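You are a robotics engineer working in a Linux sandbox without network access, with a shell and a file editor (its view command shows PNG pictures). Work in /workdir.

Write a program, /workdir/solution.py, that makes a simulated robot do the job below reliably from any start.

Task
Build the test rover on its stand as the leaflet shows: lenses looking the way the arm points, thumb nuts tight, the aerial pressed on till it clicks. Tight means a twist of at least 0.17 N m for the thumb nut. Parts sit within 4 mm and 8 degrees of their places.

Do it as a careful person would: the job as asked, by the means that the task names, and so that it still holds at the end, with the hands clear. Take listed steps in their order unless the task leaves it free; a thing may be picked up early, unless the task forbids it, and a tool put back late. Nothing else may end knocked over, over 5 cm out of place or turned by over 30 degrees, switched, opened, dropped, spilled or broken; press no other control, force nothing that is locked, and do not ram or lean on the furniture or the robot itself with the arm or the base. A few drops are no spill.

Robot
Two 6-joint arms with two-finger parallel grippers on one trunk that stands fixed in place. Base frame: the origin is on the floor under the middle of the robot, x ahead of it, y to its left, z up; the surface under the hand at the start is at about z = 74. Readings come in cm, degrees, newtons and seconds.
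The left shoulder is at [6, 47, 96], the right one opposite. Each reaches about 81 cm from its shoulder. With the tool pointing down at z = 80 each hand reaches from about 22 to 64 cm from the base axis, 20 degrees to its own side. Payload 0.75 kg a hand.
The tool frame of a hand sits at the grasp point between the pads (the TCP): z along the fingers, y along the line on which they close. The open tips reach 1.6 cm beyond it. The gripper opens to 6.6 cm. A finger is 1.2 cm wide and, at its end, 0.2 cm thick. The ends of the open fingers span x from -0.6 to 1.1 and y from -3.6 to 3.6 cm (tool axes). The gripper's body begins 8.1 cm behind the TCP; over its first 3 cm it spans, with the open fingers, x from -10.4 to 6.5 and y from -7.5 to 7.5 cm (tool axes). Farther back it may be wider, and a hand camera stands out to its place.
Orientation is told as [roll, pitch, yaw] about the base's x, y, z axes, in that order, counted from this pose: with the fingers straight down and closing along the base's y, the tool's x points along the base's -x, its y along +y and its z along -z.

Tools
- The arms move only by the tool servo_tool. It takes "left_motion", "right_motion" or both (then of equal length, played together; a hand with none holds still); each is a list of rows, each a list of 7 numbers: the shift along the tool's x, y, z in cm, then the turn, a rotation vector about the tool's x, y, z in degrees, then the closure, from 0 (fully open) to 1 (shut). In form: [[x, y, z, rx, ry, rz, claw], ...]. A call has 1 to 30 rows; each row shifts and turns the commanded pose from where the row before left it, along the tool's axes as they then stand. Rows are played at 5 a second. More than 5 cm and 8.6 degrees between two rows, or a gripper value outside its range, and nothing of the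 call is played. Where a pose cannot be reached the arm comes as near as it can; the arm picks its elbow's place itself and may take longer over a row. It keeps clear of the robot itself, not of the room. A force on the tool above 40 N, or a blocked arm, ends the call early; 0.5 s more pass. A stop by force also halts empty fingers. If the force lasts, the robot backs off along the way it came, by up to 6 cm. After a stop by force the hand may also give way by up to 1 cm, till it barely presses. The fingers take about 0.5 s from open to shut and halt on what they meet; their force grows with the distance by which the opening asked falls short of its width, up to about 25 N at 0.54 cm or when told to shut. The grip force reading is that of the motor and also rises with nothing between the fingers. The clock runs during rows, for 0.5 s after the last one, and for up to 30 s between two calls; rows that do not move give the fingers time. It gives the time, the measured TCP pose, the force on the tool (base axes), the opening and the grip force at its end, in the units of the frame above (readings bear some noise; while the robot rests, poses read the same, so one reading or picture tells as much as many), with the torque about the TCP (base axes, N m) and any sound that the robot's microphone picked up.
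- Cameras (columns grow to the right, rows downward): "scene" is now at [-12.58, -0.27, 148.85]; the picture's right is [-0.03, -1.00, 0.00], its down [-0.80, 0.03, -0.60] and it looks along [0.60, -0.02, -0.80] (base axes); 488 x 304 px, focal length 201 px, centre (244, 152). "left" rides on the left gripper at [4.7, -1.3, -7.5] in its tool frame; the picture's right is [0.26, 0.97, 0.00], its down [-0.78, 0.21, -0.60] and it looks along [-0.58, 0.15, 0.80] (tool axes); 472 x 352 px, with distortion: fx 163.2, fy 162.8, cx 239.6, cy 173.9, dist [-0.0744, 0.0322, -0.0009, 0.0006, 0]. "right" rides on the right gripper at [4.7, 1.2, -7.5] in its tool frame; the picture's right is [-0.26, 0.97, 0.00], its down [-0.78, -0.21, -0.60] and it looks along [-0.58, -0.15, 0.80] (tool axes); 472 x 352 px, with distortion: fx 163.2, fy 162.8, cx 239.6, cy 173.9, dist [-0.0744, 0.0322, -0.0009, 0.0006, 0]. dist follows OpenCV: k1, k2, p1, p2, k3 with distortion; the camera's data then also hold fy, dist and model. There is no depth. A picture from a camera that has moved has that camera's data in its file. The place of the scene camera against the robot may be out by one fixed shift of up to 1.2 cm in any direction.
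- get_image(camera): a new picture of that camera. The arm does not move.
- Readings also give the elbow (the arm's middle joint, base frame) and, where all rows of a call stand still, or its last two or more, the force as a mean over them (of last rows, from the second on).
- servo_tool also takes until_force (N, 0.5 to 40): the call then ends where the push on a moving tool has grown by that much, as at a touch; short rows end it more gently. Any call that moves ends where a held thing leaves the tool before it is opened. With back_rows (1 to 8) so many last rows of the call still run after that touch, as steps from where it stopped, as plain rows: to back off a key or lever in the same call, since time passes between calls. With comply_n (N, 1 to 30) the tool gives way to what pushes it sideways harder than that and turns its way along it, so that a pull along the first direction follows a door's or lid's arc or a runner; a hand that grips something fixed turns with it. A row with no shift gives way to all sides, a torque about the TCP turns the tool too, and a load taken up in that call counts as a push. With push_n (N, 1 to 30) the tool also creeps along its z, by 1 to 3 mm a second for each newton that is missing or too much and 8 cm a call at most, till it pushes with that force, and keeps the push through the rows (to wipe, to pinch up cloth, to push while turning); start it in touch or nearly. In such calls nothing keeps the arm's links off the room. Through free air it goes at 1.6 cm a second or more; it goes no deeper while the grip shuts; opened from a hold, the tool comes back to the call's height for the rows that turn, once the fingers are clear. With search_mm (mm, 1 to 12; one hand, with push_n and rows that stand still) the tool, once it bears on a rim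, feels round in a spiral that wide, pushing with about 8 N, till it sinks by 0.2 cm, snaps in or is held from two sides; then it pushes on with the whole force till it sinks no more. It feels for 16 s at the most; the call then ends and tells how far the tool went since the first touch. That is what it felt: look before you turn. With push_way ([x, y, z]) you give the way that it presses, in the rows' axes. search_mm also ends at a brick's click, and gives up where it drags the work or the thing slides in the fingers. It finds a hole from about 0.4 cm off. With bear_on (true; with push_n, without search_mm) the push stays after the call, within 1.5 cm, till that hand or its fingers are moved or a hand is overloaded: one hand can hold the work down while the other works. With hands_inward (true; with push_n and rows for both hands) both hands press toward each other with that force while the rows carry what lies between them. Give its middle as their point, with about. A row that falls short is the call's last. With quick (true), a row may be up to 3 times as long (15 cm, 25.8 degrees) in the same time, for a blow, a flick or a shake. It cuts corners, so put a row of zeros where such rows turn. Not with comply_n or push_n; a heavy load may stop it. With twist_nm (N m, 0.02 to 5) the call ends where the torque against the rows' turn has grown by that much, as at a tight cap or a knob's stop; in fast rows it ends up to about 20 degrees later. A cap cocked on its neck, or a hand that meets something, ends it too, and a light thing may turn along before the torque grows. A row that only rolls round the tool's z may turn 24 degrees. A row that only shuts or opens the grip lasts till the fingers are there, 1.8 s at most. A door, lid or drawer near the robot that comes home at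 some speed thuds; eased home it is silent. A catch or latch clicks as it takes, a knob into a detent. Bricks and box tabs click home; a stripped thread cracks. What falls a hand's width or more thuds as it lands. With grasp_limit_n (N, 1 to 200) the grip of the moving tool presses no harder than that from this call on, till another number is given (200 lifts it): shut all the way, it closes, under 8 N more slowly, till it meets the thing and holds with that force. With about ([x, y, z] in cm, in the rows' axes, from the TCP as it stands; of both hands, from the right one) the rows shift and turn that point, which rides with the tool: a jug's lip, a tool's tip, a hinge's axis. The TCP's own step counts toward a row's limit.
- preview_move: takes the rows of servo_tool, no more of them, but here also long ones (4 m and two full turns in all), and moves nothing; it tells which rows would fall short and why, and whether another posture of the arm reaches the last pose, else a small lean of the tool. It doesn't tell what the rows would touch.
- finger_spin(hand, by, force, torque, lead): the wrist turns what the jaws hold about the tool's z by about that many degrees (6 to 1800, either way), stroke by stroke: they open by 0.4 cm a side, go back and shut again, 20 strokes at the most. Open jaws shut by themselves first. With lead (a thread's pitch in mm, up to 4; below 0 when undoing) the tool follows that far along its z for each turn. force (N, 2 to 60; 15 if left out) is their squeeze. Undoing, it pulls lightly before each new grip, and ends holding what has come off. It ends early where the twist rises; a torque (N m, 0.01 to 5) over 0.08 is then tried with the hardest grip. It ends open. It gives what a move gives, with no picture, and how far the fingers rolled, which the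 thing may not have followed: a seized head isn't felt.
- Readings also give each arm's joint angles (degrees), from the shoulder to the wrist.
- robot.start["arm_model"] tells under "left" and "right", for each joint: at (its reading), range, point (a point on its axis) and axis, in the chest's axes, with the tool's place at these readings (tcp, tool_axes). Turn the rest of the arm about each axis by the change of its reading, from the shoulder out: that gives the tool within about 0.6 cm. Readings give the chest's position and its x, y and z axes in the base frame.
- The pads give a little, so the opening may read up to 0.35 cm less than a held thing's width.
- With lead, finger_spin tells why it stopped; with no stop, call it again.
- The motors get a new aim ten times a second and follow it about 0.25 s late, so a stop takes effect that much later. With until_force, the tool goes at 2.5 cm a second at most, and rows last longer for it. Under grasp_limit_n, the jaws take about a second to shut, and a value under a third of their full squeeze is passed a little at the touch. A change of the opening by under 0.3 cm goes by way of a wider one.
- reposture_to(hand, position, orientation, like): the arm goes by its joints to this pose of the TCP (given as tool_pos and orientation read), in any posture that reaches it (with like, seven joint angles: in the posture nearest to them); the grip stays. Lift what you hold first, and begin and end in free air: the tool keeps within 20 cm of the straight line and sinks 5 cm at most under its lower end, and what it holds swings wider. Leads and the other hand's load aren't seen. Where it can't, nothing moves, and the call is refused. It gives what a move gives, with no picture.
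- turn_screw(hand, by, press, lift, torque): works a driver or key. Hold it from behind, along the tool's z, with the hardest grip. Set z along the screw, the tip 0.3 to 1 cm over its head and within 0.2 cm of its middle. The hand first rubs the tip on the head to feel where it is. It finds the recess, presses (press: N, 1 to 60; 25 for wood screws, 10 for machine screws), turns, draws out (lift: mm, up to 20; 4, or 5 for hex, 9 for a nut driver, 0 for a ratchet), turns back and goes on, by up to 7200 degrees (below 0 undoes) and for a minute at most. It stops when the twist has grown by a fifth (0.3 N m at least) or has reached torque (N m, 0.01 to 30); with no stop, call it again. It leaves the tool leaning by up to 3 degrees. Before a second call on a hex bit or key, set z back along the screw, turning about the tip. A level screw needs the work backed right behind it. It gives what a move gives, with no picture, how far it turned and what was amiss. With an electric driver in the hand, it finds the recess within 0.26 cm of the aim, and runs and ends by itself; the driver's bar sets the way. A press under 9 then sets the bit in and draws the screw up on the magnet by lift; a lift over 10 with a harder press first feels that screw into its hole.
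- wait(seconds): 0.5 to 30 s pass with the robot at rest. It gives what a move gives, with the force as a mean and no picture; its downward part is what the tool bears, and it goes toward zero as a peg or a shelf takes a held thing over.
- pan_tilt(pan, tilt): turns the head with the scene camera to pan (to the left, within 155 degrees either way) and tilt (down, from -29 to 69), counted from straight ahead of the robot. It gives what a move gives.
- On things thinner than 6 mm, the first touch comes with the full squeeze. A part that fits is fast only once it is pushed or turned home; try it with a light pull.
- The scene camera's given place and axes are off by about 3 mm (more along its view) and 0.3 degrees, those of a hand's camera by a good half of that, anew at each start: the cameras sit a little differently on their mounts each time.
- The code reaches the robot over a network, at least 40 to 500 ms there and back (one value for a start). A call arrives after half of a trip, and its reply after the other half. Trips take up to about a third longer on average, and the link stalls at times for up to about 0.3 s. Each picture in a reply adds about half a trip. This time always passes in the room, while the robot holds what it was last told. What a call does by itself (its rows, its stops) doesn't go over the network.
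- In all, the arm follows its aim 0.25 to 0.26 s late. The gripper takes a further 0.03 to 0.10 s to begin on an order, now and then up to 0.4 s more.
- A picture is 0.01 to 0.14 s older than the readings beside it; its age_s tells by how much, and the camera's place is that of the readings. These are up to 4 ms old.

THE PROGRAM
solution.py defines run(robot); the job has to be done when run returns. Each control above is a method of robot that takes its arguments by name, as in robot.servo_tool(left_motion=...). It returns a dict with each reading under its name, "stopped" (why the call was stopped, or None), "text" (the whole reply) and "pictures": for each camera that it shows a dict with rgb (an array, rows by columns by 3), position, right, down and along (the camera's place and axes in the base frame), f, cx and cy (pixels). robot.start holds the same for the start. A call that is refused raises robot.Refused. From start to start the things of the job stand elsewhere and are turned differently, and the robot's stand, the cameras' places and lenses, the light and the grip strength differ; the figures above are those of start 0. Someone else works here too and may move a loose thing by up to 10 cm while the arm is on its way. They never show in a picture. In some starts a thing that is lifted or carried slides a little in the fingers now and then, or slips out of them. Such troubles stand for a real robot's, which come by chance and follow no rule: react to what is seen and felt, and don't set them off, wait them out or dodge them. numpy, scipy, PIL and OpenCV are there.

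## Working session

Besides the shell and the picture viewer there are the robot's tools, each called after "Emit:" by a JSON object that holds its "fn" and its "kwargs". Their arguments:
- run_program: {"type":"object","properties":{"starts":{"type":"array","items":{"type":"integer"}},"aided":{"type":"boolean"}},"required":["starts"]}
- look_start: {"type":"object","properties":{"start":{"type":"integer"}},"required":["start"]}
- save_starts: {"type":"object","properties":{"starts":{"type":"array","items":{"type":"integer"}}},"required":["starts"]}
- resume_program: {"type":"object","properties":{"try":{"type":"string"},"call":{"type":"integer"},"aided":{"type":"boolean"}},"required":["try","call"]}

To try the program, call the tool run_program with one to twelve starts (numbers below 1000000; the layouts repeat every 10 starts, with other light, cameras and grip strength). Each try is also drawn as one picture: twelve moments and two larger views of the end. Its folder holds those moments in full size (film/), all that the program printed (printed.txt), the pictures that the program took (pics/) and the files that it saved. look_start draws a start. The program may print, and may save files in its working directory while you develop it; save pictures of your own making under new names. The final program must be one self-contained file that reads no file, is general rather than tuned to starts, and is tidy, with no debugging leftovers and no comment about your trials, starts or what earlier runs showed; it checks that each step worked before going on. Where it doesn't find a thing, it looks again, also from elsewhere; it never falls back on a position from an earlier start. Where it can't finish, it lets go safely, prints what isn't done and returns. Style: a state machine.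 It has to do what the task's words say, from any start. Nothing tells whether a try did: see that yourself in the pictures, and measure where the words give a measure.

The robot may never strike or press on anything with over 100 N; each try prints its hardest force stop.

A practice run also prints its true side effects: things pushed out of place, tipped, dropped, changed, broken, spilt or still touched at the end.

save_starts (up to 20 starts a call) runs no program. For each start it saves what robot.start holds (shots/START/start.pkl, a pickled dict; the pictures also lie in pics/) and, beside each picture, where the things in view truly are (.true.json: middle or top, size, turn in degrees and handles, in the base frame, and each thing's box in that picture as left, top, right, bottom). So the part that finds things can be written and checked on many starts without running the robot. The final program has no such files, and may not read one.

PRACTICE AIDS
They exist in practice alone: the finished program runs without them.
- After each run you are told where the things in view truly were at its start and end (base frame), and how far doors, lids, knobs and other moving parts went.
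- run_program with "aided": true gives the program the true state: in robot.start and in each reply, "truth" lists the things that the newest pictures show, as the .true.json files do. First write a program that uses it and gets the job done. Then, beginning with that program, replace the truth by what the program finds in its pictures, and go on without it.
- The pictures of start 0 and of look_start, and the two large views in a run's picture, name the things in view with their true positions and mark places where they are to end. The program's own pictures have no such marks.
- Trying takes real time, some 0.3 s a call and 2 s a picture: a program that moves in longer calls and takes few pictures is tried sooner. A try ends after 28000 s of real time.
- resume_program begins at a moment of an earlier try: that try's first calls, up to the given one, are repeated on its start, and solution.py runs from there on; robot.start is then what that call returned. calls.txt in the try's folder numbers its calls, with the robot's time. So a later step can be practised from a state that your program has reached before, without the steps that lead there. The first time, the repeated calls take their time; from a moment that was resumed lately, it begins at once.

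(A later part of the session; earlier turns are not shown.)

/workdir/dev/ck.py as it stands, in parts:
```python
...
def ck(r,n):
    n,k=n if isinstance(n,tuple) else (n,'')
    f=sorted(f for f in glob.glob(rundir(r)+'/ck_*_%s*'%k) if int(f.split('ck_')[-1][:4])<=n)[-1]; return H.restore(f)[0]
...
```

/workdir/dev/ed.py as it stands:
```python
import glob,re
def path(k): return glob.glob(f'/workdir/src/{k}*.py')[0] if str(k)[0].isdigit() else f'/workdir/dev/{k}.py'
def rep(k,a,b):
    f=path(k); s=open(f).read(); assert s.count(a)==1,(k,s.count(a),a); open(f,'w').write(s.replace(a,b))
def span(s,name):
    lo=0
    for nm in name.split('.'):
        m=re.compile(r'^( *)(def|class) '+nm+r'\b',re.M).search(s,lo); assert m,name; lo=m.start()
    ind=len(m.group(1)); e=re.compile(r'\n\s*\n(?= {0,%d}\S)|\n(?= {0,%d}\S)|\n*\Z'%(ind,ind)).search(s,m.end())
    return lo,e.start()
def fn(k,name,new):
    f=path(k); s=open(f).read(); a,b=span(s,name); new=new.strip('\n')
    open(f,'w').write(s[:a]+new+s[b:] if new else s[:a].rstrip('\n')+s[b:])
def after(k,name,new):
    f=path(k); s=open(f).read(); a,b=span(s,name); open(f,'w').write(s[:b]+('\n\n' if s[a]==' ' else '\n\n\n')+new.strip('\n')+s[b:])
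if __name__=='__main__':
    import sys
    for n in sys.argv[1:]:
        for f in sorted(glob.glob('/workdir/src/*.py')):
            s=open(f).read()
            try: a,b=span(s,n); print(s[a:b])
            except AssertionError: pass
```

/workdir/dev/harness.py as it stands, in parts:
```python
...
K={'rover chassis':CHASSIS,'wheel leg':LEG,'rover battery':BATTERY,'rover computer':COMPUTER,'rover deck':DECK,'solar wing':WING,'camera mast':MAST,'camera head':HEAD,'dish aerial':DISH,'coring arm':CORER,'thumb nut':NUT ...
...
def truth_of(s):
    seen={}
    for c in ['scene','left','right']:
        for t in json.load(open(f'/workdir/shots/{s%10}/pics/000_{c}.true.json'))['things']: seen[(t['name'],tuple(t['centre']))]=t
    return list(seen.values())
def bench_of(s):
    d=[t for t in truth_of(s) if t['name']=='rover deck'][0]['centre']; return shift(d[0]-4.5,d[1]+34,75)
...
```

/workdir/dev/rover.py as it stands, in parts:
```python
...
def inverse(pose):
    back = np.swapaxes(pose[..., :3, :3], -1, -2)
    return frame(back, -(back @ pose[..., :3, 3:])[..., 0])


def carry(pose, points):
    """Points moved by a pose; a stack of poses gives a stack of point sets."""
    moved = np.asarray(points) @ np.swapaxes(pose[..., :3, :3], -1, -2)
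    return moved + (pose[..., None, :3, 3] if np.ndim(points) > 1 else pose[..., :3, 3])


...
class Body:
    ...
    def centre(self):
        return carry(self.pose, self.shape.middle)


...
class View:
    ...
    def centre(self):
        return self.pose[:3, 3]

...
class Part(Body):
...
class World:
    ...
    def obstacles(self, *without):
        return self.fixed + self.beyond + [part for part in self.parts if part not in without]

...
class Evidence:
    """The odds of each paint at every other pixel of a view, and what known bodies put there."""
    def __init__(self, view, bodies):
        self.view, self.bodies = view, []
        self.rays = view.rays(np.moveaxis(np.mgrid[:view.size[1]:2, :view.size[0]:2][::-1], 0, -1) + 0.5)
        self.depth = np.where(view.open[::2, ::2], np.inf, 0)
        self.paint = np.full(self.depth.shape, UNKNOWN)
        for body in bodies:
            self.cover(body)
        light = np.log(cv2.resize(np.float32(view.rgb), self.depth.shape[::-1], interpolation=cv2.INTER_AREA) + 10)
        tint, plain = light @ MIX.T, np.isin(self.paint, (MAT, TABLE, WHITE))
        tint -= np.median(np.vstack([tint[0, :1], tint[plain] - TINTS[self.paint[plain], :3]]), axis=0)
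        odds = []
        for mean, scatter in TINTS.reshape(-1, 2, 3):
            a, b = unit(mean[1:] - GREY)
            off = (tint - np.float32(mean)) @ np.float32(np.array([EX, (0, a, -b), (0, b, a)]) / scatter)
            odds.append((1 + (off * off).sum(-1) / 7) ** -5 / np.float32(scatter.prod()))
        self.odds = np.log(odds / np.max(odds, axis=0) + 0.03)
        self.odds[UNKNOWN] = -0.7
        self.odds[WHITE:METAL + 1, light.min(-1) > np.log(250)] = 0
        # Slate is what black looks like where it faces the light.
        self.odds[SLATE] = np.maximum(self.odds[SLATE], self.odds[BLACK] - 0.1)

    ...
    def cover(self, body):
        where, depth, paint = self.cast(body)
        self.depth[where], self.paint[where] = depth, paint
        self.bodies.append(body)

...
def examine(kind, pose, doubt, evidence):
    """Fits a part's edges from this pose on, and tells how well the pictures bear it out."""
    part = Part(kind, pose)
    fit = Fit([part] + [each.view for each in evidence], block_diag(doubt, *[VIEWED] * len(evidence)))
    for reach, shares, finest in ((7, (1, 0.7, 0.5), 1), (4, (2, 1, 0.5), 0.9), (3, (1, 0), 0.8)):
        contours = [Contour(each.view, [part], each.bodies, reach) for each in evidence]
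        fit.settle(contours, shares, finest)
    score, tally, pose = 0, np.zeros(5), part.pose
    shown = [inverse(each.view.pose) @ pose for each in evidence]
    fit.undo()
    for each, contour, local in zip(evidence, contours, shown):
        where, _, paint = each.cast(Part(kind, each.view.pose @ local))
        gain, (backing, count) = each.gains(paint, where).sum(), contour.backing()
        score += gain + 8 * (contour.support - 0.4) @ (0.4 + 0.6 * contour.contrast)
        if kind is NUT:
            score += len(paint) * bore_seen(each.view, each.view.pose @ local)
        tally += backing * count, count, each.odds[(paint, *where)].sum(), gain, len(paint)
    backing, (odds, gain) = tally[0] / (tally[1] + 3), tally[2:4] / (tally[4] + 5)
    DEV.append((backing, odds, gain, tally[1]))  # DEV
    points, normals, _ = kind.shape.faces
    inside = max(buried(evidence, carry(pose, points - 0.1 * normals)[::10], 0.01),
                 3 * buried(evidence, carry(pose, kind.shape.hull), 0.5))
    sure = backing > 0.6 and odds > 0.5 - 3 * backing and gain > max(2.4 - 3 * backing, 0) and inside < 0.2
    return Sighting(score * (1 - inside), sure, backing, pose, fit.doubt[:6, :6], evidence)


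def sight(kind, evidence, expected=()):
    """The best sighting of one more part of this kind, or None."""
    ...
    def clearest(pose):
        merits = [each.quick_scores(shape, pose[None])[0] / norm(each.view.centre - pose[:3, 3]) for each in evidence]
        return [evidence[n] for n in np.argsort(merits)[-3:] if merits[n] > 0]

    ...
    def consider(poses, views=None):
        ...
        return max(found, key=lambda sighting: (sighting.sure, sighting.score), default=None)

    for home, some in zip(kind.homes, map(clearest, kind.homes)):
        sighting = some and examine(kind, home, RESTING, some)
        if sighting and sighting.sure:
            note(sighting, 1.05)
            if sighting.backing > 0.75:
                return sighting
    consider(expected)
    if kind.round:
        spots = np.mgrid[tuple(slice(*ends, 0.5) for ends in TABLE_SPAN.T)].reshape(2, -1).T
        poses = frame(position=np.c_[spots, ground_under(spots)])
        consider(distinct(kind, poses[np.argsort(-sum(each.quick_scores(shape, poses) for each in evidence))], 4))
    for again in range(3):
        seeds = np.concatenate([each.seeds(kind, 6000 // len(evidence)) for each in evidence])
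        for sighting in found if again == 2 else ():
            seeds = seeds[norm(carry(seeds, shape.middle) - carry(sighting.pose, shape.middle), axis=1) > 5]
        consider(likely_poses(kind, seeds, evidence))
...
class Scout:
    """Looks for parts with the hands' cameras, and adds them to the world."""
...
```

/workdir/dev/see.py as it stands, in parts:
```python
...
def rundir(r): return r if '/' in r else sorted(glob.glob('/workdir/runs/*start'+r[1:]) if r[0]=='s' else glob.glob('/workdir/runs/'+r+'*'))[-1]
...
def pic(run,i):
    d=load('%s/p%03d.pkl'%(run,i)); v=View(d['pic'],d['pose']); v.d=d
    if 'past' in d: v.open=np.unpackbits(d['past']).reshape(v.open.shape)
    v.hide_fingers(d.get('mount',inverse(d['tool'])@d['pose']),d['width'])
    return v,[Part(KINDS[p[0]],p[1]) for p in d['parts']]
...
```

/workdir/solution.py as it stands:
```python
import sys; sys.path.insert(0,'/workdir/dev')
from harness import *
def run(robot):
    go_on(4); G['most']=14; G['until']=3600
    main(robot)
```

```bash
cd /workdir; cat src/60_world.py; cat dev/harness.py; cat dev/sm dev/l2 dev/build.py
```

```text
# ---------------------------------------------------------------- what the robot believes

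RESTING = spread((0.4, 0.4, 2), (0.15, 0.15, 0.07))
PER_PICTURE = spread(0.15, 0.015)
NUDGED = spread((0.3, 0.3, 0.7), (0.1, 0.1, 0.02))
SHOVED = spread((0.01, 0.01, 2), (0.6, 0.6, 0.01))


class World:
    """The poses of the parts and the errors of the arms, with their joint doubt (a Kalman filter)."""

    # What is tried where a picture fits badly: more doubt of the arm, a shove of the stand or of the mat; its price.
    SURPRISES = ((0, 0, 0, 0), (0.05, 0, 0, 0.06), (0, 1, 0, 0.07), (0, 0, 1, 0.12), (0.3, 0, 0, 0.14),
                 (0.02, 0, 6, 0.17), (1, 0, 0, 0.18))

    def __init__(self, arms, base):
        self.fixed = [Body(model.__name__, Shape(model()), np.eye(4))
                      for model in (table_model, stand_model, rack_model, holders_model)]
        self.stand, self.arms, self.parts, self.beyond = self.fixed[1], arms, [], []
        self.slots, self.doubt = {}, np.zeros((0, 0))
        self.place(base)
        self.restart(self.stand, SHOVED / 400)
        for arm in arms:
            self.restart(arm, arm.DOUBT)

    def place(self, base):
        """Takes this for the pose of the robot's base on the bench."""
        self.beyond = [Body("beyond", Shape([solid], 5), np.eye(4)) for solid in keep_out(base)]
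        for arm in self.arms:
            arm.root = base @ arm.shoulder

    def restart(self, thing, doubt):
        """Gives a thing a doubt that is not bound up with that of others."""
        if thing not in self.slots:
            self.slots[thing] = slice(len(self.doubt), len(self.doubt) + len(doubt))
            self.doubt = block_diag(self.doubt, doubt)
        slot = self.slots[thing]
        self.doubt[slot], self.doubt[:, slot] = 0, 0
        self.doubt[slot, slot] = doubt

    def add(self, part, doubt):
        self.parts.append(part)
        self.restart(part, doubt)

    def remove(self, part):
        gone = self.slots.pop(part)
        self.parts.remove(part)
        self.doubt = np.delete(np.delete(self.doubt, gone, 0), gone, 1)
        for thing, slot in self.slots.items():
            if slot.start > gone.start:
                self.slots[thing] = slice(slot.start - 6, slot.stop - 6)

    def lacks(self, kind):
        return sum(job.kind is kind for step in LEAFLET for job in step) - sum(part.kind is kind for part in self.parts)

    @property
    def missing(self):
        return sum(map(len, LEAFLET)) - len(self.parts)

    @property
    def fitted(self):
        return sorted((part for part in self.parts if part.job), key=lambda part: part.kind is not CHASSIS)

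    @property
    def loose(self):
        return [part for part in self.parts if not part.job]

    def open_steps(self):
        done = [part.job for part in self.fitted if part.fast]
        return list(filter(None, ([job for job in step if job not in done] for step in LEAFLET)))

    def open_jobs(self, kind=None):
        return [job for step in self.open_steps() for job in step if kind in (None, job.kind)]

    def seat(self, job):
        """The pose that a job's part is to have."""
        if job is None:
            return self.stand.pose
        under = next((other for step in LEAFLET for other in step if other.kind is job.onto), None)
        base = self.seat(under)
        for poses in (part.pose @ part.kind.twins for part in self.fitted if part.job == under):
            base = poses[angle_between(poses, base).argmin()]
        return base @ shift(job.x, job.y, job.z) @ turn(EZ, job.yaw)

    def nearest_seat(self, job, pose):
        seats = self.seat(job) @ job.kind.twins
        if job.kind.round:
            local = inverse(seats[0]) @ pose
            return seats[0] @ turn(EZ, np.degrees(np.arctan2(local[1, 0], local[0, 0])))
        return seats[angle_between(seats, pose).argmin()]

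    def sits(self, part, job):
        seat = self.nearest_seat(job, part.pose)
        off = (part.pose - seat)[:3, 3]
        off[2] -= np.clip(off[2], -0.2, 0 if part.fast else part.kind.proud)
        return norm(off) < 0.3 and angle_between(part.pose, seat) < 6.5

    def ghost(self, job):
        return Part(job.kind, self.seat(job))

    def ghosts_before(self, kind):
        """What has yet to go onto the rover before it is this kind's turn."""
        steps = itertools.takewhile(lambda step: all(job.kind is not kind for job in step), self.open_steps())
        return [self.ghost(job) for step in steps for job in step]

    def together(self, bodies, doubt, pivot=None):
        """The joint doubt that comes of one motion of all these bodies or arms."""
        gearing, pivot = np.zeros((len(self.doubt), 6)), bodies[0].centre if pivot is None else pivot
        for body in bodies:
            rows = gearing[self.slots[body]]
            rows, centre = (rows[12:18], body.root[:3, 3]) if body in self.arms else (rows, body.centre)
            rows[:], rows[3:, :3] = np.eye(6), skew(pivot - centre)
        return gearing @ doubt @ gearing.T

    def loosen(self, bodies, doubt, pivot=None):
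        if bodies:
            self.doubt += self.together(bodies, doubt, pivot)

    def nudge(self, share=1.0):
        """Allows for a touch on the rover. The mast has play in its socket."""
        self.loosen(self.fitted, share * NUDGED)
        for part in self.fitted:
            if part.kind is MAST:
                self.loosen([part], spread((1.2, 1.2, 1), 0.01), part.pose[:3, 3] + EZ)

    def holder(self, part):
        return next((arm for arm in self.arms if part and arm.part is part), None)

    def other(self, arm):
        return self.arms[arm is self.arms[0]]

    def obstacles(self, *without):
        return self.fixed + self.beyond + [part for part in self.parts if part not in without]

    def room(self, arm, joints, enough, other_at=None):
        """The least gap round an arm and its load, for each set of joint angles."""
        other, (centres, radii) = self.other(arm), arm.balls(joints, True)
        others, sizes = other.balls(other.joints if other_at is None else other_at)
        gaps = clearance(self.obstacles(arm.part), centres, radii, enough)
        for n in np.flatnonzero(cdist(centres[:, 0], others).min(1) < 35):
            gaps[n] = min(gaps[n], (cdist(centres[n], others) - sizes - radii[:, None]).min())
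        return gaps

    def follow_hands(self):
        for arm in self.arms:
            if arm.part:
                arm.part.pose = arm.tool @ inverse(arm.grip)

    def forget_drift(self, arm):
        kept = np.exp(-0.02 - abs(arm.joints - arm.seen_at).max() / 60)
        slot = slice(self.slots[arm].stop - 6, self.slots[arm].stop)
        arm.errors[-1] *= kept
        self.doubt[slot] *= kept
        self.doubt[:, slot] *= kept
        self.doubt[slot, slot] += (1 - kept ** 2) * arm.DRIFT
        arm.seen_at = arm.joints

    def view_from(self, arm, picture):
        arm.read_picture(picture)
        for each in self.arms:
            self.forget_drift(each)
        self.follow_hands()
        _, tool, camera = arm.frames(arm.joints)
        view, other = View(picture, camera), self.other(arm)
        view.hide_balls(*other.balls(other.joints))
        view.hide_fingers(inverse(tool) @ camera, arm.width)
        return view

    def observe(self, arm, view):
        """Learns from a hand's picture. Gives its contour, or None where it fits nowhere."""
        first = Contour(view, self.fixed + self.parts, (), 1, 6)
        parts = [body for body, count in zip(first.bodies, np.bincount(first.owner)) if count > 8 and body in self.slots]
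        gearing = np.zeros((6 + 6 * len(parts), len(self.doubt)))
        gearing[:6, self.slots[arm]] = arm.sway(2, view.centre)
        for rows, part in zip(gearing[6:].reshape(-1, 6, len(self.doubt)), parts):
            holder = self.holder(part)
            rows[:, self.slots[part]] = np.kron(np.eye(2), holder.tool[:3, :3] if holder else np.eye(3))
            if holder:
                rows[:, self.slots[holder]] = holder.sway(1, part.centre)
        tries = []
        for extra, stand, mat, price in self.SURPRISES:
            doubt = (self.doubt + self.together([self.stand] + self.fitted, stand * SHOVED)
                     + self.together(self.arms, mat * SHOVED, np.zeros(3)))
            doubt[self.slots[arm], self.slots[arm]] += extra * arm.DOUBT
            before = gearing @ doubt @ gearing.T + np.kron(np.eye(1 + len(parts)), PER_PICTURE)
            fit = Fit([view] + parts, before)
            contour = fit.run(first)
            tries.append((contour.backing()[0] - price, view.pose, doubt, before, fit, contour))
            fit.undo()
            if tries[-1][0] > 0.65 - price / 3:
                break
        backing, pose, doubt, before, fit, contour = max(tries, key=lambda found: found[0])
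        if backing < 0.48:
            return tries[0][-1] if tries[0][0] > 0.4 else None
        gain = doubt @ gearing.T @ fit.stiffness
        doubt -= gain @ (before - fit.doubt) @ gain.T
        view.pose, self.doubt = pose, (doubt + doubt.T) / 2
        self.correct(gain @ fit.twists)
        for part in parts:
            backing, count = contour.backing(part)
            if count > 20 and part is not self.stand:
                part.misses = part.misses + (backing < 0.35) if backing < 0.55 else 0
        return contour

    def correct(self, change):
        for part in [self.stand] + self.parts:
            holder, twist = self.holder(part), change[self.slots[part]]
            if holder:
                holder.grip = holder.grip @ inverse(screw(twist, carry(inverse(holder.grip), part.shape.middle)))
            else:
                part.pose = screw(twist, part.centre) @ part.pose
        for arm in self.arms:
            arm.errors += change[self.slots[arm]].reshape(5, 6)
        self.follow_hands()
# development wrapper: logging, truth-based finding, checkpoints
import sys,os,pickle,time,json,glob,traceback; sys.path.insert(0,'/workdir/dev')
from rover import *
import rover
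np.set_printoptions(precision=2,suppress=True,linewidth=220)
K={'rover chassis':CHASSIS,'wheel leg':LEG,'rover battery':BATTERY,'rover computer':COMPUTER,'rover deck':DECK,'solar wing':WING,'camera mast':MAST,'camera head':HEAD,'dish aerial':DISH,'coring arm':CORER,'thumb nut':NUT,'whip aerial':WHIP}
KINDS={k.name:k for k in list(K.values())+[NUT,WHIP]}
T0=time.time(); G={'n':0,'pic':0,'truth':None,'B':None,'t':0}; LOG=[]
def say(*a): print('[%d %ds %ds]'%(G['n'],G['t'],time.time()-T0),*a,flush=True)
class Spy:
    def __init__(s,r): s.r=r; s.start=r.start; s.Refused=r.Refused
    def __getattr__(s,k):
        def f(**a):
            r=getattr(s.r,k)(**a); G['n']+=1; G['t']=r.get('time',G['t'])
            if r.get('truth'):
                old=[t for t in G['truth'] or [] if t['name'] not in [x['name'] for x in r['truth']] or (t['name'] in('wheel leg','solar wing') and t not in r['truth'])]; G['truth']=r['truth']+old[:30]
            if G['t']>G.get('until',9999): raise SystemError
            if k=='get_image': G['last']=r['pictures'][a['camera']]
            if r.get('stopped'): say('STOPPED',r['stopped'])
            odd=[l for l in r['text'].split('\n') if l and not l.startswith(('left_','right_','time','chest','head pan','left joints','right joints','truth','stops so far','stopped in'))]
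            if odd and k!='get_image': say('TEXT',odd)
            return r
        return f
def tw(a,b,p): t=twist_between(a,b,p); return np.r_[np.degrees(t[:3]).round(1),t[3:]]
def true_of(part):
    c=[t for t in G['truth'] or [] if K.get(t['name']) is part.kind]
    if not c or G['B'] is None: return ''
    p=carry(G['B'],part.centre); t=min(c,key=lambda t:norm(t['centre']-p))
    return 'est-true %s yaw %.0f/%.0f tilt %.0f/%.0f'%(p-t['centre'],np.degrees(np.arctan2(part.pose[1,0],part.pose[0,0])),t['yaw'],np.degrees(np.arccos(min(1,part.pose[2,2]))),t['tilt'])
def wrap(cls,name):
    def deco(f):
        old=getattr(cls,name); setattr(cls,name,lambda s,*a,**k:f(old,s,*a,**k))
    return deco
@wrap(Mover,'send')
def _(old,s,arm,aims,*a,**k):
    q0,a0=arm.joints,arm.aim
    try: return old(s,arm,aims,*a,**k)
    finally: LOG.append(dict(n=G['n'],side=arm.side,q0=q0,a0=a0,aims=np.array(aims),q=arm.joints,held=arm.part and arm.part.name,by=sys._getframe(2).f_code.co_name,F=s.reply[arm.side+'_contact_force'],M=s.reply[arm.side+'_moment']))
def force(s,arm): return 'F%s M%s'%(np.round(s.reply[arm.side+'_contact_force']).astype(int),np.array(s.reply[arm.side+'_moment']))
@wrap(Mover,'approach')
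def _(old,s,arm,tools):
    try: old(s,arm,tools)
    finally: say('    approach',arm.side[0],'err',tw(tools[-1],arm.tool,tools[-1][:3,3]))
@wrap(Mover,'step')
def _(old,s,arm,t):
    old(s,arm,t); d=G.get('way')
    if d: G['trail'].append('%d,%d,%d'%tuple((100*(d.part.pose-d.target)[:3,3]).round()))
@wrap(Descent,'sink')
def _(old,s,floor,give):
    G['way'],G['trail']=s,['(%d)'%(100*s.height)]
    try: r=old(s,floor,give)
    finally: G['way']=None
    say('    sink',s.arm.side[0],'to %d,%d'%tuple((100*(s.tool_at(0)-s.target@s.arm.grip)[:2,3]).round()),':',' '.join(G['trail']),'lag %.2f/%.2f'%(s.lag,give),tw(s.target,s.part.pose,EZ)[:3]); return r
@wrap(Mover,'aim_at')
def _(old,s,arm,aim):
    q0,a0=arm.joints,arm.aim
    try: return old(s,arm,aim)
    finally: LOG.append(dict(n=G['n'],side=arm.side,q0=q0,a0=a0,aims=np.array([aim]),q=arm.joints,held=arm.part and arm.part.name,by='aim',F=s.reply[arm.side+'_contact_force'],M=s.reply[arm.side+'_moment']))
def seat_err():
    b=G['builder']
    if not b.part or not b.job: return ''
    e=tw(b.world.nearest_seat(b.job,b.part.pose),b.part.pose,b.part.pose[:3,3]); return 'seat%s'%e if norm(e[3:5])<2 else ''
@wrap(Mover,'wiggle')
def _(old,s,arm,*a): old(s,arm,*a); say('    wiggle',a,force(s,arm),seat_err())
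@wrap(Mover,'draw')
def _(old,s,arm,h):
    t,n=arm.tool,G['n']
    try: old(s,arm,h)
    finally: say('    draw',arm.side[0],'%.1f'%h,G['n']-n,(arm.tool-t)[:3,3],force(s,arm))
@wrap(Mover,'press')
def _(old,s,arm,p,n): old(s,arm,p,n); say('    press',n,force(s,arm),seat_err())
@wrap(Mover,'travel')
def _(old,s,arm,q): old(s,arm,q); say('    travel',arm.side,q.round().astype(int),'dq',arm.joints-q)
OBSERVE=World.observe
@wrap(World,'observe')
def _(old,s,arm,view):
    b=G.get('builder'); part=b and b.part; p0=view.pose; q0=part and part.pose; c=old(s,arm,view); G['pic']+=1
    say('    look',G['pic'],arm.side,'none' if c is None else '%.2f'%c.backing()[0],'cam %.1f %.2f'%(angle_between(p0,view.pose),norm(p0[:3,3]-view.centre)),
        *(['%.2f/%d'%c.backing(part),'moved',tw(q0,part.pose,part.centre),true_of(part)] if part and c and part in c.bodies else []))
    pickle.dump(dict(pic=G['last'],side=arm.side,pose=view.pose,prior=p0,past=np.packbits(view.past_fingers),mount=view.mount,tool=arm.tool,width=arm.width,n=G['n'],truth=G['truth'],B=G['B'],focus=part and part in s.parts and s.parts.index(part),
        parts=[(p.name,p.pose,bool(s.holder(p)),p.job is not None) for p in s.parts]),open('p%03d.pkl'%G['pic'],'wb'))
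    return c
@wrap(Planner,'route')
def _(old,s,most=3):
    t=time.time(); c,r=old(s,most)
    if most: say('  route %.1f (%.1fs)'%(c,time.time()-t),[(x.arm.side,float(x.width),'HERE SEAT REST AIR'.split()[x.station.role],'tilt %.0f'%np.degrees(np.arccos(-(x.station.pose@x.grip)[2,2]))) for x in r])
    return c,r
class P(pickle.Pickler):
    def persistent_id(s,o):
        if isinstance(o,Spy): return ('robot',)
        if isinstance(o,Kind): return ('kind',o.name)
        if isinstance(o,Shape): return ('shape',next((k for k,v in KINDS.items() if v.shape is o),None))
class U(pickle.Unpickler):
    def persistent_load(s,i): return G.get('robot') if i[0]=='robot' else KINDS[i[1]] if i[0]=='kind' else i[1] and KINDS[i[1]].shape
def restore(f):
    b,state,g=U(open(f,'rb')).load(); G.update(g); w=World([],b.world.arms[0].root@inverse(b.world.arms[0].shoulder)); b.world.fixed,b.world.beyond=w.fixed,w.beyond; G['builder']=b
    for o in b.world.parts+[b]:
        if o.job: o.job=min((j for st in LEAFLET for j in st if j.kind is o.job.kind),key=lambda j:abs(j.x-o.job.x)+abs(j.y-o.job.y))
    return b,getattr(b,state)
def watch(b):
    for nm in 'locate survey choose search inspect plan pick hand_over set_down rake fit tighten click check review recover let_go finish'.split():
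        if hasattr(Builder,nm):
            def f(old,s,*a,nm=nm):
                if s.world and not a: P(open('ck_%04d_%s.pkl'%(G['n'],nm),'wb')).dump((s,nm,{k:G[k] for k in('n','pic','B')}))
                say(nm.upper(),s.part and s.part.name,['','aside','rake'][s.purpose],s.job and s.job[2:4],*a)
                if G.get('stop') and G['stop'](s,nm): return None
                r=old(s,*a)
                if nm=='check' and s.part.job: say('  SEATED?',s.part.name,tw(s.world.nearest_seat(s.job,s.part.pose),s.part.pose,s.part.pose[:3,3]))
                return r
            wrap(Builder,nm)(f)
@wrap(Scout,'admit')
def _(old,s,p,g):
    old(s,p,g); say('  admit',p.name,p.centre.round(1),'%.2f'%g.backing,true_of(p) or 'up %.2f'%p.pose[2,2])
def truth_of(s):
    seen={}
    for c in ['scene','left','right']:
        for t in json.load(open(f'/workdir/shots/{s%10}/pics/000_{c}.true.json'))['things']: seen[(t['name'],tuple(t['centre']))]=t
    return list(seen.values())
def bench_of(s):
    d=[t for t in truth_of(s) if t['name']=='rover deck'][0]['centre']; return shift(d[0]-4.5,d[1]+34,75)
def world_of(s,start):
    Bi=inverse(bench_of(s)); w=World([Arm(h,start) for h in('left','right')],Bi)
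    for t in truth_of(s):
        k=K[t['name']]; w.add(Part(k,Bi@shift(*t['centre'])@turn(EZ,t['yaw'])@turn(EY,t['tilt'])@shift(*-k.shape.middle)),RESTING); w.parts[-1].odd=t['tilt']>0
    return w
def tr(t):
    say('TROUBLE',t,'in',[f.name for f in traceback.extract_tb(t.__traceback__) if 'rover' in f.filename][1:])
    G['tr']=G.get('tr',0)+1
    if G['tr']>G.get('most',99): raise SystemError
rover.DEV_TROUBLE=tr; rover.DEV_SAY=say
@wrap(Scout,'find_in_hand')
def _(old,s,arm,v):
    g=arm.grip; r=old(s,arm,v); say('    in_hand',r,tw(np.eye(4),inverse(g)@arm.grip,np.zeros(3)),np.array([d[0] for d in DEV[-5:]])); return r
def main(robot,begin=None,resume=None,stop=None):
    G['robot']=spy=Spy(robot); G['stop']=stop; s=int(os.getcwd().split('start')[-1].split('_')[0]); G['B']=bench_of(s); G['s']=s
    watch(None)
    try:
        if resume: b,state=restore(resume)
        else: G['builder']=b=Builder(spy); state=None
        if begin: state=begin(b) or state
        b.run(state or b.locate)
    except Exception: print(traceback.format_exc()[-1500:])
    pickle.dump(LOG,open('moves.pkl','wb')); say('END cpu %.0f'%time.process_time()); print(' '*G.get('pad',3000))
def skipping(skip):
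    old=World.open_steps; World.open_steps=lambda s:[st for st in old(s) if not any(st[0] in LEAFLET[i] for i in skip)]
def side_view(b,o,p,elev,dist=13,seen=()):
    C=frame(Rotation.random(9000,random_state=1).as_matrix(),p)@shift(z=-dist)@turn(EX,-18); q=o.solve(C@inverse(o.mount)); d=unit(C[:,:3,3]-p)
    c=strain(q)+abs(q-o.joints).max(1)/100+10*abs(d[:,2]-elev)+sum(4*np.maximum(d@e,0)**2 for e in seen)
    for i in np.argsort(c)[:300]:
        if np.isfinite(c[i]) and clearance(b.world.obstacles(),*o.balls(q[i],6.6),3)>1.5: b.mover.open(o,6.6); b.mover.travel(o,q[i]); b.mover.look(o); say('SHOWN',G['pic']); return d[i]
def by_truth(b):
    b.world=world_of(G['s'],b.robot.start); b.mover=Mover(b.robot,b.world)
    b.scout=Scout(b.mover)
    for a in b.world.arms: b.mover.look(a)
    return b.choose
def no_tighten():
    def f(old,s): s.part.fast=True; s.part.kind.proud_dev=1; say('(tighten skipped)'); return s.choose
    wrap(Builder,'tighten')(f)
def go_on(n=5):
    old=World.open_steps
    def f(s):
        b=G.get('builder'); held=b and b.world and b.world.holder(b.part)
        return list(filter(None,([j for j in st if not b or b.troubles[j]<n or (held and j==b.job)] for st in old(s))))
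    World.open_steps=f; rover.MOST_TROUBLES=n
#!/bin/bash
# sm run : short summary of a run
cd /workdir/dev; ./lg $1 ${2:-0} ${3:-99999} 150 | grep -E "TROUBLE|TEXT|SEATED|END|SEARCH|in_hand True|${4:-XXX}" | grep -v "stops so far"
d=$(ls -d /workdir/runs/${1%%s*}*start${1##*s} | tail -1); grep -v "^\[" $d/printed.txt | grep -v "^ *$" | tail -${5:-7} | cut -c1-160
#!/bin/bash
cd /workdir/dev; ./lg $1 $2 $3 200 | grep -vE "${4:-travel|PLAN|CHOOSE|RECOVER}" | sed -E 's/est-true/e/; s/ cam / c/; s/ M\[[^]]*\]//; s/ (left|right) / \1 /; s/moved /m/; s/ yaw / y/; s/ tilt / t/' | cut -c1-140
import glob,sys,re,os
s=''.join(open(f).read() for f in sorted(glob.glob('/workdir/src/[0-9]*.py')))
if open('/workdir/dev/rover.py').read()!=s:
    t='/workdir/dev/.r%d'%os.getpid(); open(t,'w').write(s); os.replace(t,'/workdir/dev/rover.py')
if __name__=='__main__' and 'final' in sys.argv:
    open('/workdir/solution.py','w').write(''.join(l for l in s.splitlines(True) if '# DEV' not in l))
```

```bash
cd /workdir/dev; cp -r ../src /workdir/tmp/src_041; cat sg.py; ./py sg.py 041_start155 "camera head" 341 342 e=340
cat > /tmp/e.py <<'E'
from ed import *
rep('65',"""        self.odds = np.log(odds / np.max(odds, axis=0) + 0.03)
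""","""        # White that faces the light is washed out to the mat's own hue.
        glare = np.float32(np.interp(tint[..., 0], (0.3, 0.5), (0, 0.8))) * odds[MAT]
        odds[WHITE], odds[MAT] = odds[WHITE] + glare, odds[MAT] - glare
        self.odds = np.log(odds / np.max(odds, axis=0) + 0.03)
""")
rep('65',"tally[0] / (tally[1] + 3)","tally[0] / (tally[1] + 2 * kind.shape.radius)")
rep('65',"""    consider(expected)
""","""    for pose in expected:
        consider([pose], clearest(pose) or evidence)
""")
E
cp /tmp/e.py e_.py; ./py e_.py; ./py build.py; ./py sg.py 041_start155 "camera head" 341 342 e=340; ./py -c "
from rover import *
for k in Scout.BY_SIZE: print(k.name,k.shape.radius)"
```

```text
# sg.py run kind picks... [e=pic with the expected pose] : replays sight()
from ck import *
ex=rover.examine
def e(kind,pose,doubt,evi):
    s=ex(kind,pose,doubt,evi); print('  ',carry(s.pose,kind.shape.middle).round(1),'up',s.pose[2,2].round(2),'yaw %.0f'%np.degrees(np.arctan2(s.pose[1,0],s.pose[0,0])),int(s.score),s.sure,np.round(rover.DEV[-1],2),len(evi)); return s
if __name__=='__main__':
    o=dict(a.split('=') for a in sys.argv if '=' in a); a=[a for a in sys.argv[1:] if '=' not in a]; run=rundir(a[0]); kind=KINDS[a[1]]; ev=[]
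    for i in a[2:]:
        v,parts=pic(run,int(i)); ev.append(Evidence(v,ck(a[0],v.d['n']+40).world.obstacles(*[])[:8]+parts))
    rover.examine=e
    s=sight(kind,ev,[p.pose for p in pic(run,int(o['e']))[1] if p.kind is kind][int(o.get('k',0)):][:1] if 'e' in o else []); print(s and (s.pose.round(2),s.sure,s.score))
   [-8.3  4.   1.3] up 0.75 yaw -164 111 False [ 0.47 -0.67  2.03 30.  ] 2
   [-8.3  4.2  1.8] up 0.81 yaw -166 71 False [ 0.47 -1.32  1.5  21.  ] 2
   [-7.6  0.8  1.4] up -0.99 yaw -167 64 False [ 0.36 -1.75  1.   22.  ] 2
   [-7.5  0.8  1.6] up -1.0 yaw -168 54 False [ 0.41 -1.88  0.83 23.  ] 2
   [-27.8  36.2   1.1] up 0.99 yaw 177 86 False [ 0.5  -0.07  0.57  3.87] 1
   [-27.8  36.2   0.7] up 1.0 yaw 178 80 False [ 0.49 -0.09  0.56  4.15] 1
   [-28.   42.9   2.1] up -0.24 yaw -149 97 False [ 0.51 -0.07  0.59  4.15] 1
   [-7.2  3.2  0.7] up -0.99 yaw 152 74 False [ 0.29 -1.69  1.2  19.  ] 2
   [-27.5  39.3   1.6] up -0.27 yaw 92 122 True [ 0.66 -0.07  0.59 11.24] 1
   [-27.7  35.9   1.2] up 0.79 yaw 179 124 True [ 0.69 -0.11  0.54  9.69] 1
   [-27.6  35.9   0.8] up 0.81 yaw 178 55 False [ 0.32 -0.22  0.38  4.43] 1
   [-28.4  39.2   1.1] up 0.43 yaw -159 89 False [ 0.45 -0.03  0.63  5.15] 1
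   [-28.4  39.2   0.8] up 0.37 yaw 178 69 False [ 0.36 -0.05  0.6   5.32] 1
   [-27.6  36.6   1.8] up -0.08 yaw -174 74 False [ 0.53 -0.06  0.59  4.43] 1
   [-27.6  38.7   1.2] up -0.01 yaw -173 44 False [ 0.31 -0.17  0.44  6.15] 1
   [-27.5  38.7   1.7] up -0.0 yaw -172 6 False [ 0.19 -0.22  0.37  6.98] 1
   [-27.5  39.6   1.5] up -0.27 yaw 91 117 True [ 0.61 -0.08  0.58 11.69] 1
   [-27.7  42.6   0.9] up -0.3 yaw 158 90 False [ 0.48 -0.12  0.54  7.26] 1
   [-27.8  38.6   1. ] up 0.5 yaw 177 111 False [ 0.51 -0.07  0.57  4.43] 1
   [-27.6  38.3   1.4] up -0.28 yaw 94 100 False [ 0.57 -0.06  0.6   4.98] 1
   [-27.6  38.5   1.5] up -0.3 yaw 124 98 False [ 0.59 -0.07  0.59  5.54] 1
   [-28.3  39.2   1.6] up -0.45 yaw 135 92 False [ 0.53 -0.03  0.63  4.15] 1
   [-27.3  39.2   2.4] up -0.27 yaw 91 134 True [ 0.68 -0.07  0.59 12.35] 1
   [-27.4  39.3   2.6] up -0.36 yaw 131 109 False [ 0.59 -0.05  0.61  5.81] 1
   [-27.4  39.9   1.7] up -0.43 yaw 78 40 False [ 0.34 -0.09  0.53  4.87] 1
   [-27.4  38.2   0.9] up 0.54 yaw 48 23 False [ 0.38 -0.21  0.44  9.15] 1
   [-27.6  36.7   1.7] up 0.98 yaw 178 100 False [ 0.54 -0.07  0.58  5.26] 1
   [-27.8  38.3   0.8] up 0.97 yaw -180 113 True [ 0.67 -0.05  0.6   8.03] 1
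   [-27.8  38.4   0.7] up 1.0 yaw -180 82 False [ 0.49 -0.05  0.59  4.15] 1
   [-26.2  39.2   2.1] up 0.28 yaw 93 18 False [ 0.31 -0.36  0.15  7.92] 1
   [-26.1  39.    2. ] up 0.28 yaw -83 -165 False [ 0.31 -1.06 -0.57 19.37] 1
   [-27.2  39.    2.3] up -0.28 yaw -83 -75 False [ 0.54 -1.02 -0.38 23.7 ] 1
(array([[ -0.02,   0.27,   0.96, -28.87],
       [  1.  ,   0.09,  -0.  ,  38.82],
       [ -0.09,   0.96,  -0.27,   2.85],
       [  0.  ,   0.  ,   0.  ,   1.  ]]), np.True_, np.float64(84.78635932497748))
   [-19.6   5.8   1.8] up 1.0 yaw -143 1084 True [  0.92  -0.32   1.39 101.55] 2
   [-19.6   5.8   1.7] up 1.0 yaw -143 1089 True [  0.91  -0.31   1.42 101.55] 2
   [-19.6   5.9   1.8] up 1.0 yaw -143 1113 True [  0.92  -0.32   1.4  108.55] 2
   [-19.6   5.8   1.7] up 1.0 yaw -143 1088 True [  0.92  -0.31   1.41 101.55] 2
   [-19.2   6.    1.7] up 0.66 yaw -138 675 False [  0.53  -0.52   1.1  106.11] 2
   [-19.1   6.    1.4] up 0.63 yaw -143 605 False [  0.52  -0.49   1.03 107.83] 2
   [-19.6   5.8   3. ] up -1.0 yaw -143 1017 True [  0.9   -0.3    1.43 102.28] 2
   [-19.4   5.7   1.6] up 0.9 yaw -142 1016 True [  0.83  -0.32   1.37 108.83] 2
   [-19.4   5.6   1.9] up 0.81 yaw -144 923 True [  0.77  -0.36   1.32 104.69] 2
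   [-19.6   5.8   1.7] up 1.0 yaw -143 1079 True [ 0.91 -0.31  1.41 97.55] 2
   [-19.6   5.8   1.7] up 1.0 yaw -143 1090 True [  0.91  -0.31   1.42 101.55] 2
   [-19.8   5.5   1.9] up -0.43 yaw -141 682 True [  0.63  -0.47   1.12 103.55] 2
   [-20.4   6.5   2.4] up 0.4 yaw -134 586 False [ 0.57 -0.41  1.25 95.21] 2
   [-19.9   5.9   2.5] up 0.05 yaw -167 526 False [  0.42  -0.4    1.35 101.28] 2
   [-19.9   6.    2.7] up 0.0 yaw -164 442 False [  0.43  -0.53   1.16 108.28] 2
   [-19.6   5.8   1.7] up 1.0 yaw -143 1088 True [  0.92  -0.32   1.4  101.55] 2
   [-19.6   5.8   1.7] up 1.0 yaw -143 1088 True [  0.91  -0.31   1.41 101.55] 2
   [-19.    6.1   1.7] up 0.99 yaw 36 671 True [  0.74  -0.57   0.84 117.83] 2
   [-19.    6.2   1.7] up 1.0 yaw 37 643 True [  0.72  -0.55   0.83 107.55] 2
   [-19.6   5.8   3. ] up -1.0 yaw -143 1019 True [  0.9   -0.3    1.42 102.28] 2
   [-19.    6.3   3. ] up -1.0 yaw 37 562 True [  0.73  -0.58   0.81 102.11] 2
   [-19.1   6.3   1.8] up 1.0 yaw 37 633 True [  0.72  -0.57   0.8  107.11] 2
   [-19.    6.3   1.7] up 1.0 yaw 37 640 True [  0.72  -0.56   0.83 106.11] 2
(array([[ -0.8 ,   0.6 ,  -0.  , -19.29],
       [ -0.6 ,  -0.8 ,   0.  ,   6.08],
       [ -0.  ,   0.  ,   1.  ,   0.02],
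       [  0.  ,   0.  ,   0.  ,   1.  ]]), np.True_, np.float64(1046.681944183107))
chassis 12.140971801312974
deck 11.867388086685292
solar wing 7.220588618665379
wheel leg 5.590057683982246
battery 3.818936733932336
computer 3.5753138945335197
coring arm 4.3075835604632635
dish 3.3190510692063793
mast 5.833577375847518
red aerial 4.047965183875764
camera head 3.5662090888820583
thumb nut 1.5042606157179015
```

```bash
cd /workdir/dev; cat sf.py; echo ----; cat replay.py; echo ----; cat ck.py
```

```text
# sf.py run x,y,z half : crops of all survey views round a point, with found parts
from see import *
ims=[]
for spec in sys.argv[1:]:
    r,p,h=spec.split(':'); run=rundir(r); p=np.array(eval(p),float); parts=[Part(KINDS[n],T) for n,T in load(run+'/found.pkl')]; c=[]
    for i in range(1,13):
        if not os.path.exists(run+'/p%03d.pkl'%i): continue
        v,_=pic(run,i); px,d=v.project(p)
        if d>1 and (v.pick(v.open,px)>0): c.append((norm(v.centre-p),i,v))
    for _,i,v in sorted(c)[:3]: ims.append(lab(overlay(v,W.fixed+parts,S=6,crop=(p,abs(float(h)),250),dots=float(h)>0),i))
sheet(ims,6)
----
# replays the survey's pictures through the filter
from ck import *
def replay(r,n=16,verbose=False):
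    run=rundir(r); old=H.restore(sorted(glob.glob(run+'/ck_*'))[0])[0].world; arms=old.arms; final={a.side:a.errors.copy() for a in arms}
    for a in arms: a.errors=np.zeros((5,6)); a.part=None
    w=World(arms,arms[0].root@inverse(arms[0].shoulder)); out=[]
    for i in range(1,n+1):
        d=load(run+'/p%03d.pkl'%i); a=arms[d['side']=='right']; a.width=d['width']
        if d['parts']: break
        v=w.view_from(a,d['pic']); c=H.OBSERVE(w,a,v); e=final[a.side].copy(); e[4]=0; ref=a.frames(a.joints,e)[2]; P=carry(ref,np.array([0,-9,27.]))
        out.append('%s/%d'%('--' if c is None else '%d'%(100*c.backing()[0]),10*norm(carry(v.pose,np.array([0,-9,27.]))-P)))
    print(r[-3:],' '.join(out),flush=True)
if __name__=='__main__':
    for r in sys.argv[1:]:
        for d in sorted(glob.glob('/workdir/runs/'+r+'*')): replay(d)
----
from see import *
import harness as H
def ck(r,n):
    n,k=n if isinstance(n,tuple) else (n,'')
    f=sorted(f for f in glob.glob(rundir(r)+'/ck_*_%s*'%k) if int(f.split('ck_')[-1][:4])<=n)[-1]; return H.restore(f)[0]
def near(b,arm,q=None,width=None,k=3):
    c,r=arm.balls(arm.joints if q is None else q,width or arm.width); T=arm.frames(arm.joints if q is None else q)[1]; out=[]
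    for o in b.world.obstacles():
        g=clearance([o],c[:,None],r[:,None],9); i=g.argmin(); out.append((round(float(g[i]),2),o.name,carry(inverse(T),c[i]).round(1).tolist(),carry(inverse(o.pose),c[i]).round(1).tolist()))
    return sorted(out)[:k]
def why(w,p,k=8,pose=None):
    P=Planner(w,p); out=[]; pose=p.pose if pose is None else pose
    for side,arm in enumerate(w.arms):
        c=P.guess(arm,Station(HERE,pose,0))
        for g in np.flatnonzero(np.isfinite(c)):
            T=pose@P.grips[g]@frame(position=np.outer((0,-2,-4,-6),EZ)); gaps=[(round(float(hand_gaps([o],T,min(P.widths[g]+PLAY,6.6)).min()),2),o.name[:8]) for o in P.bodies]
            out.append((min(gaps),arm.side[0],'w',float(P.widths[g]),'tilt %.0f'%np.degrees(np.arccos(-T[0,2,2])),'roll %.2f'%T[0,2,1],P.grips[g][:3,3].round(1).tolist(),'%.1f+%.1f'%(c[g],P.grip_costs[g])))
    for o in sorted(out,reverse=True)[:k]: print('  ',*o)
```

```bash
cd /workdir/dev; cat > sv.py <<'E'
# sv.py run... : replays the first sweep
from ck import *
import time
def sv(r):
    run=rundir(r); s=int(run.split('start')[-1]); t0=time.time(); views=[]
    for i in range(3,17):
        v,parts=pic(run,i)
        if parts: break
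        views.append(v)
    w=ck(r,(10**6,'survey')).world if glob.glob(run+'/ck_*survey*') else None
    ev=[Evidence(v,w.obstacles()[:8]) for v in views]; Bi=inverse(H.bench_of(s)); T=H.truth_of(s); out=[]
    for kind in Scout.BY_SIZE:
        for _ in range(sum(j.kind is kind for st in LEAFLET for j in st)):
            g=sight(kind,ev)
            if not g: out.append(kind.name[-4:]+':-'); break
            p=Part(kind,g.pose); c=[norm(carry(Bi,np.array(t['centre']))-p.centre) for t in T if H.K.get(t['name']) is kind]
            out.append('%s:%d%s%s'%(kind.name[-4:].strip(),100*g.backing,'' if g.sure else '?',('' if min(c)<1 else '/%.0f'%min(c)) if c else str(p.centre[:2].round().astype(int))))
            if not g.sure: break
            for e in ev: e.cover(p)
    print(s,' '.join(out),'%ds'%(time.time()-t0),flush=True)
for r in sys.argv[1:]: sv(r)
E
(./py sv.py 041_start155 041_start156 039_start131 > /tmp/a.txt 2>&1 &  ./py sv.py 041_start150 041_start143 039_start138 > /tmp/b.txt 2>&1; wait); cat /tmp/a.txt /tmp/b.txt; for s in 041_start155 041_start156 039_start131 041_start150 041_start143 039_start138; do echo -n "$s "; grep -m19 admit ../runs/$s/printed.txt | sed -E 's/.*admit ([a-z ]*) \[[^]]*\] 0.([0-9]*).*/\1:\2/' | sed -E 's/[a-z]* //' | tr '\n' ' '; echo; done
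```

```text
155 ssis:91 deck:93 wing:76 wing:78 leg:80 leg:84 leg:92 leg:87 leg:83 leg:85 tery:92 uter:86 arm:91 dish:88 mast:75 rial:89[-17  -8] head:90 nut:97[-25  26] nut:96[ 8 -5] 48s
156 ssis:91 deck:93 wing:77 wing:78 leg:80 leg:82 leg:86 leg:89 leg:81 leg:83 tery:84 uter:90 arm:93 dish:95 mast:83 rial:92[-17  -8] head:80 nut:95[ 9 10] nut:96[10  1] 50s
Traceback (most recent call last):
  File "/workdir/dev/sv.py", line 21, in <module>
    for r in sys.argv[1:]: sv(r)
                           ~~^^^
  File "/workdir/dev/sv.py", line 11, in sv
    ev=[Evidence(v,w.obstacles()[:8]) for v in views]; Bi=inverse(H.bench_of(s)); T=H.truth_of(s); out=[]
                   ^^^^^^^^^^^
AttributeError: 'NoneType' object has no attribute 'obstacles'
150 ssis:90 deck:95 wing:76 wing:77 leg:80 leg:77 leg:86 leg:87 leg:75 leg:54? tery:87 uter:85 arm:93 dish:95 mast:78 rial:90[-17  -8] head:86 nut:96[  8 -12] nut:96[12  2] 46s
143 ssis:91 deck:93 wing:77 wing:80 leg:81 leg:78 leg:82 leg:88 leg:84 leg:80 tery:97 uter:88 arm:89 dish:94 mast:75 rial:91[-17  -8] head:84 nut:95[ 11 -11] nut:77[-24   8] 48s
Traceback (most recent call last):
  File "/workdir/dev/sv.py", line 21, in <module>
    for r in sys.argv[1:]: sv(r)
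                           ~~^^^
  File "/workdir/dev/sv.py", line 11, in sv
    ev=[Evidence(v,w.obstacles()[:8]) for v in views]; Bi=inverse(H.bench_of(s)); T=H.truth_of(s); out=[]
                   ^^^^^^^^^^^
AttributeError: 'NoneType' object has no attribute 'obstacles'
041_start155 chassis:94 deck:97 wing:78 wing:80 leg:83 leg:87 leg:96 leg:88 leg:90 leg:90 battery:96 computer:89 arm:93 dish:91 mast:79 aerial:94 head:93 nut:97 nut:95 
041_start156 chassis:93 deck:96 wing:80 wing:80 leg:83 leg:86 leg:91 leg:93 leg:83 leg:86 battery:86 computer:94 arm:96 dish:97 mast:88 aerial:97 head:82 nut:96 nut:96 
039_start131 chassis:91 deck:98 wing:85 wing:90 leg:93 leg:88 leg:85 leg:88 leg:75 leg:81 battery:93 computer:92 arm:93 dish:94 mast:89 aerial:96 head:88 nut:95 nut:97 
041_start150 chassis:91 deck:98 wing:77 wing:79 leg:77 leg:84 leg:82 leg:91 leg:91 leg:67 battery:89 computer:87 arm:96 dish:98 mast:83 aerial:95 head:90 nut:96 nut:97 
041_start143 chassis:93 deck:96 wing:79 wing:82 leg:84 leg:81 leg:85 leg:93 leg:83 leg:87 battery:99 computer:91 arm:92 dish:96 mast:79 aerial:96 head:86 nut:95 nut:93 
039_start138 chassis:93 deck:96 wing:82 wing:87 leg:81 leg:93 leg:76 leg:88 leg:91 leg:81 battery:91 computer:91 arm:95 dish:95 mast:86 aerial:98 head:93 nut:98 nut:96 
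```

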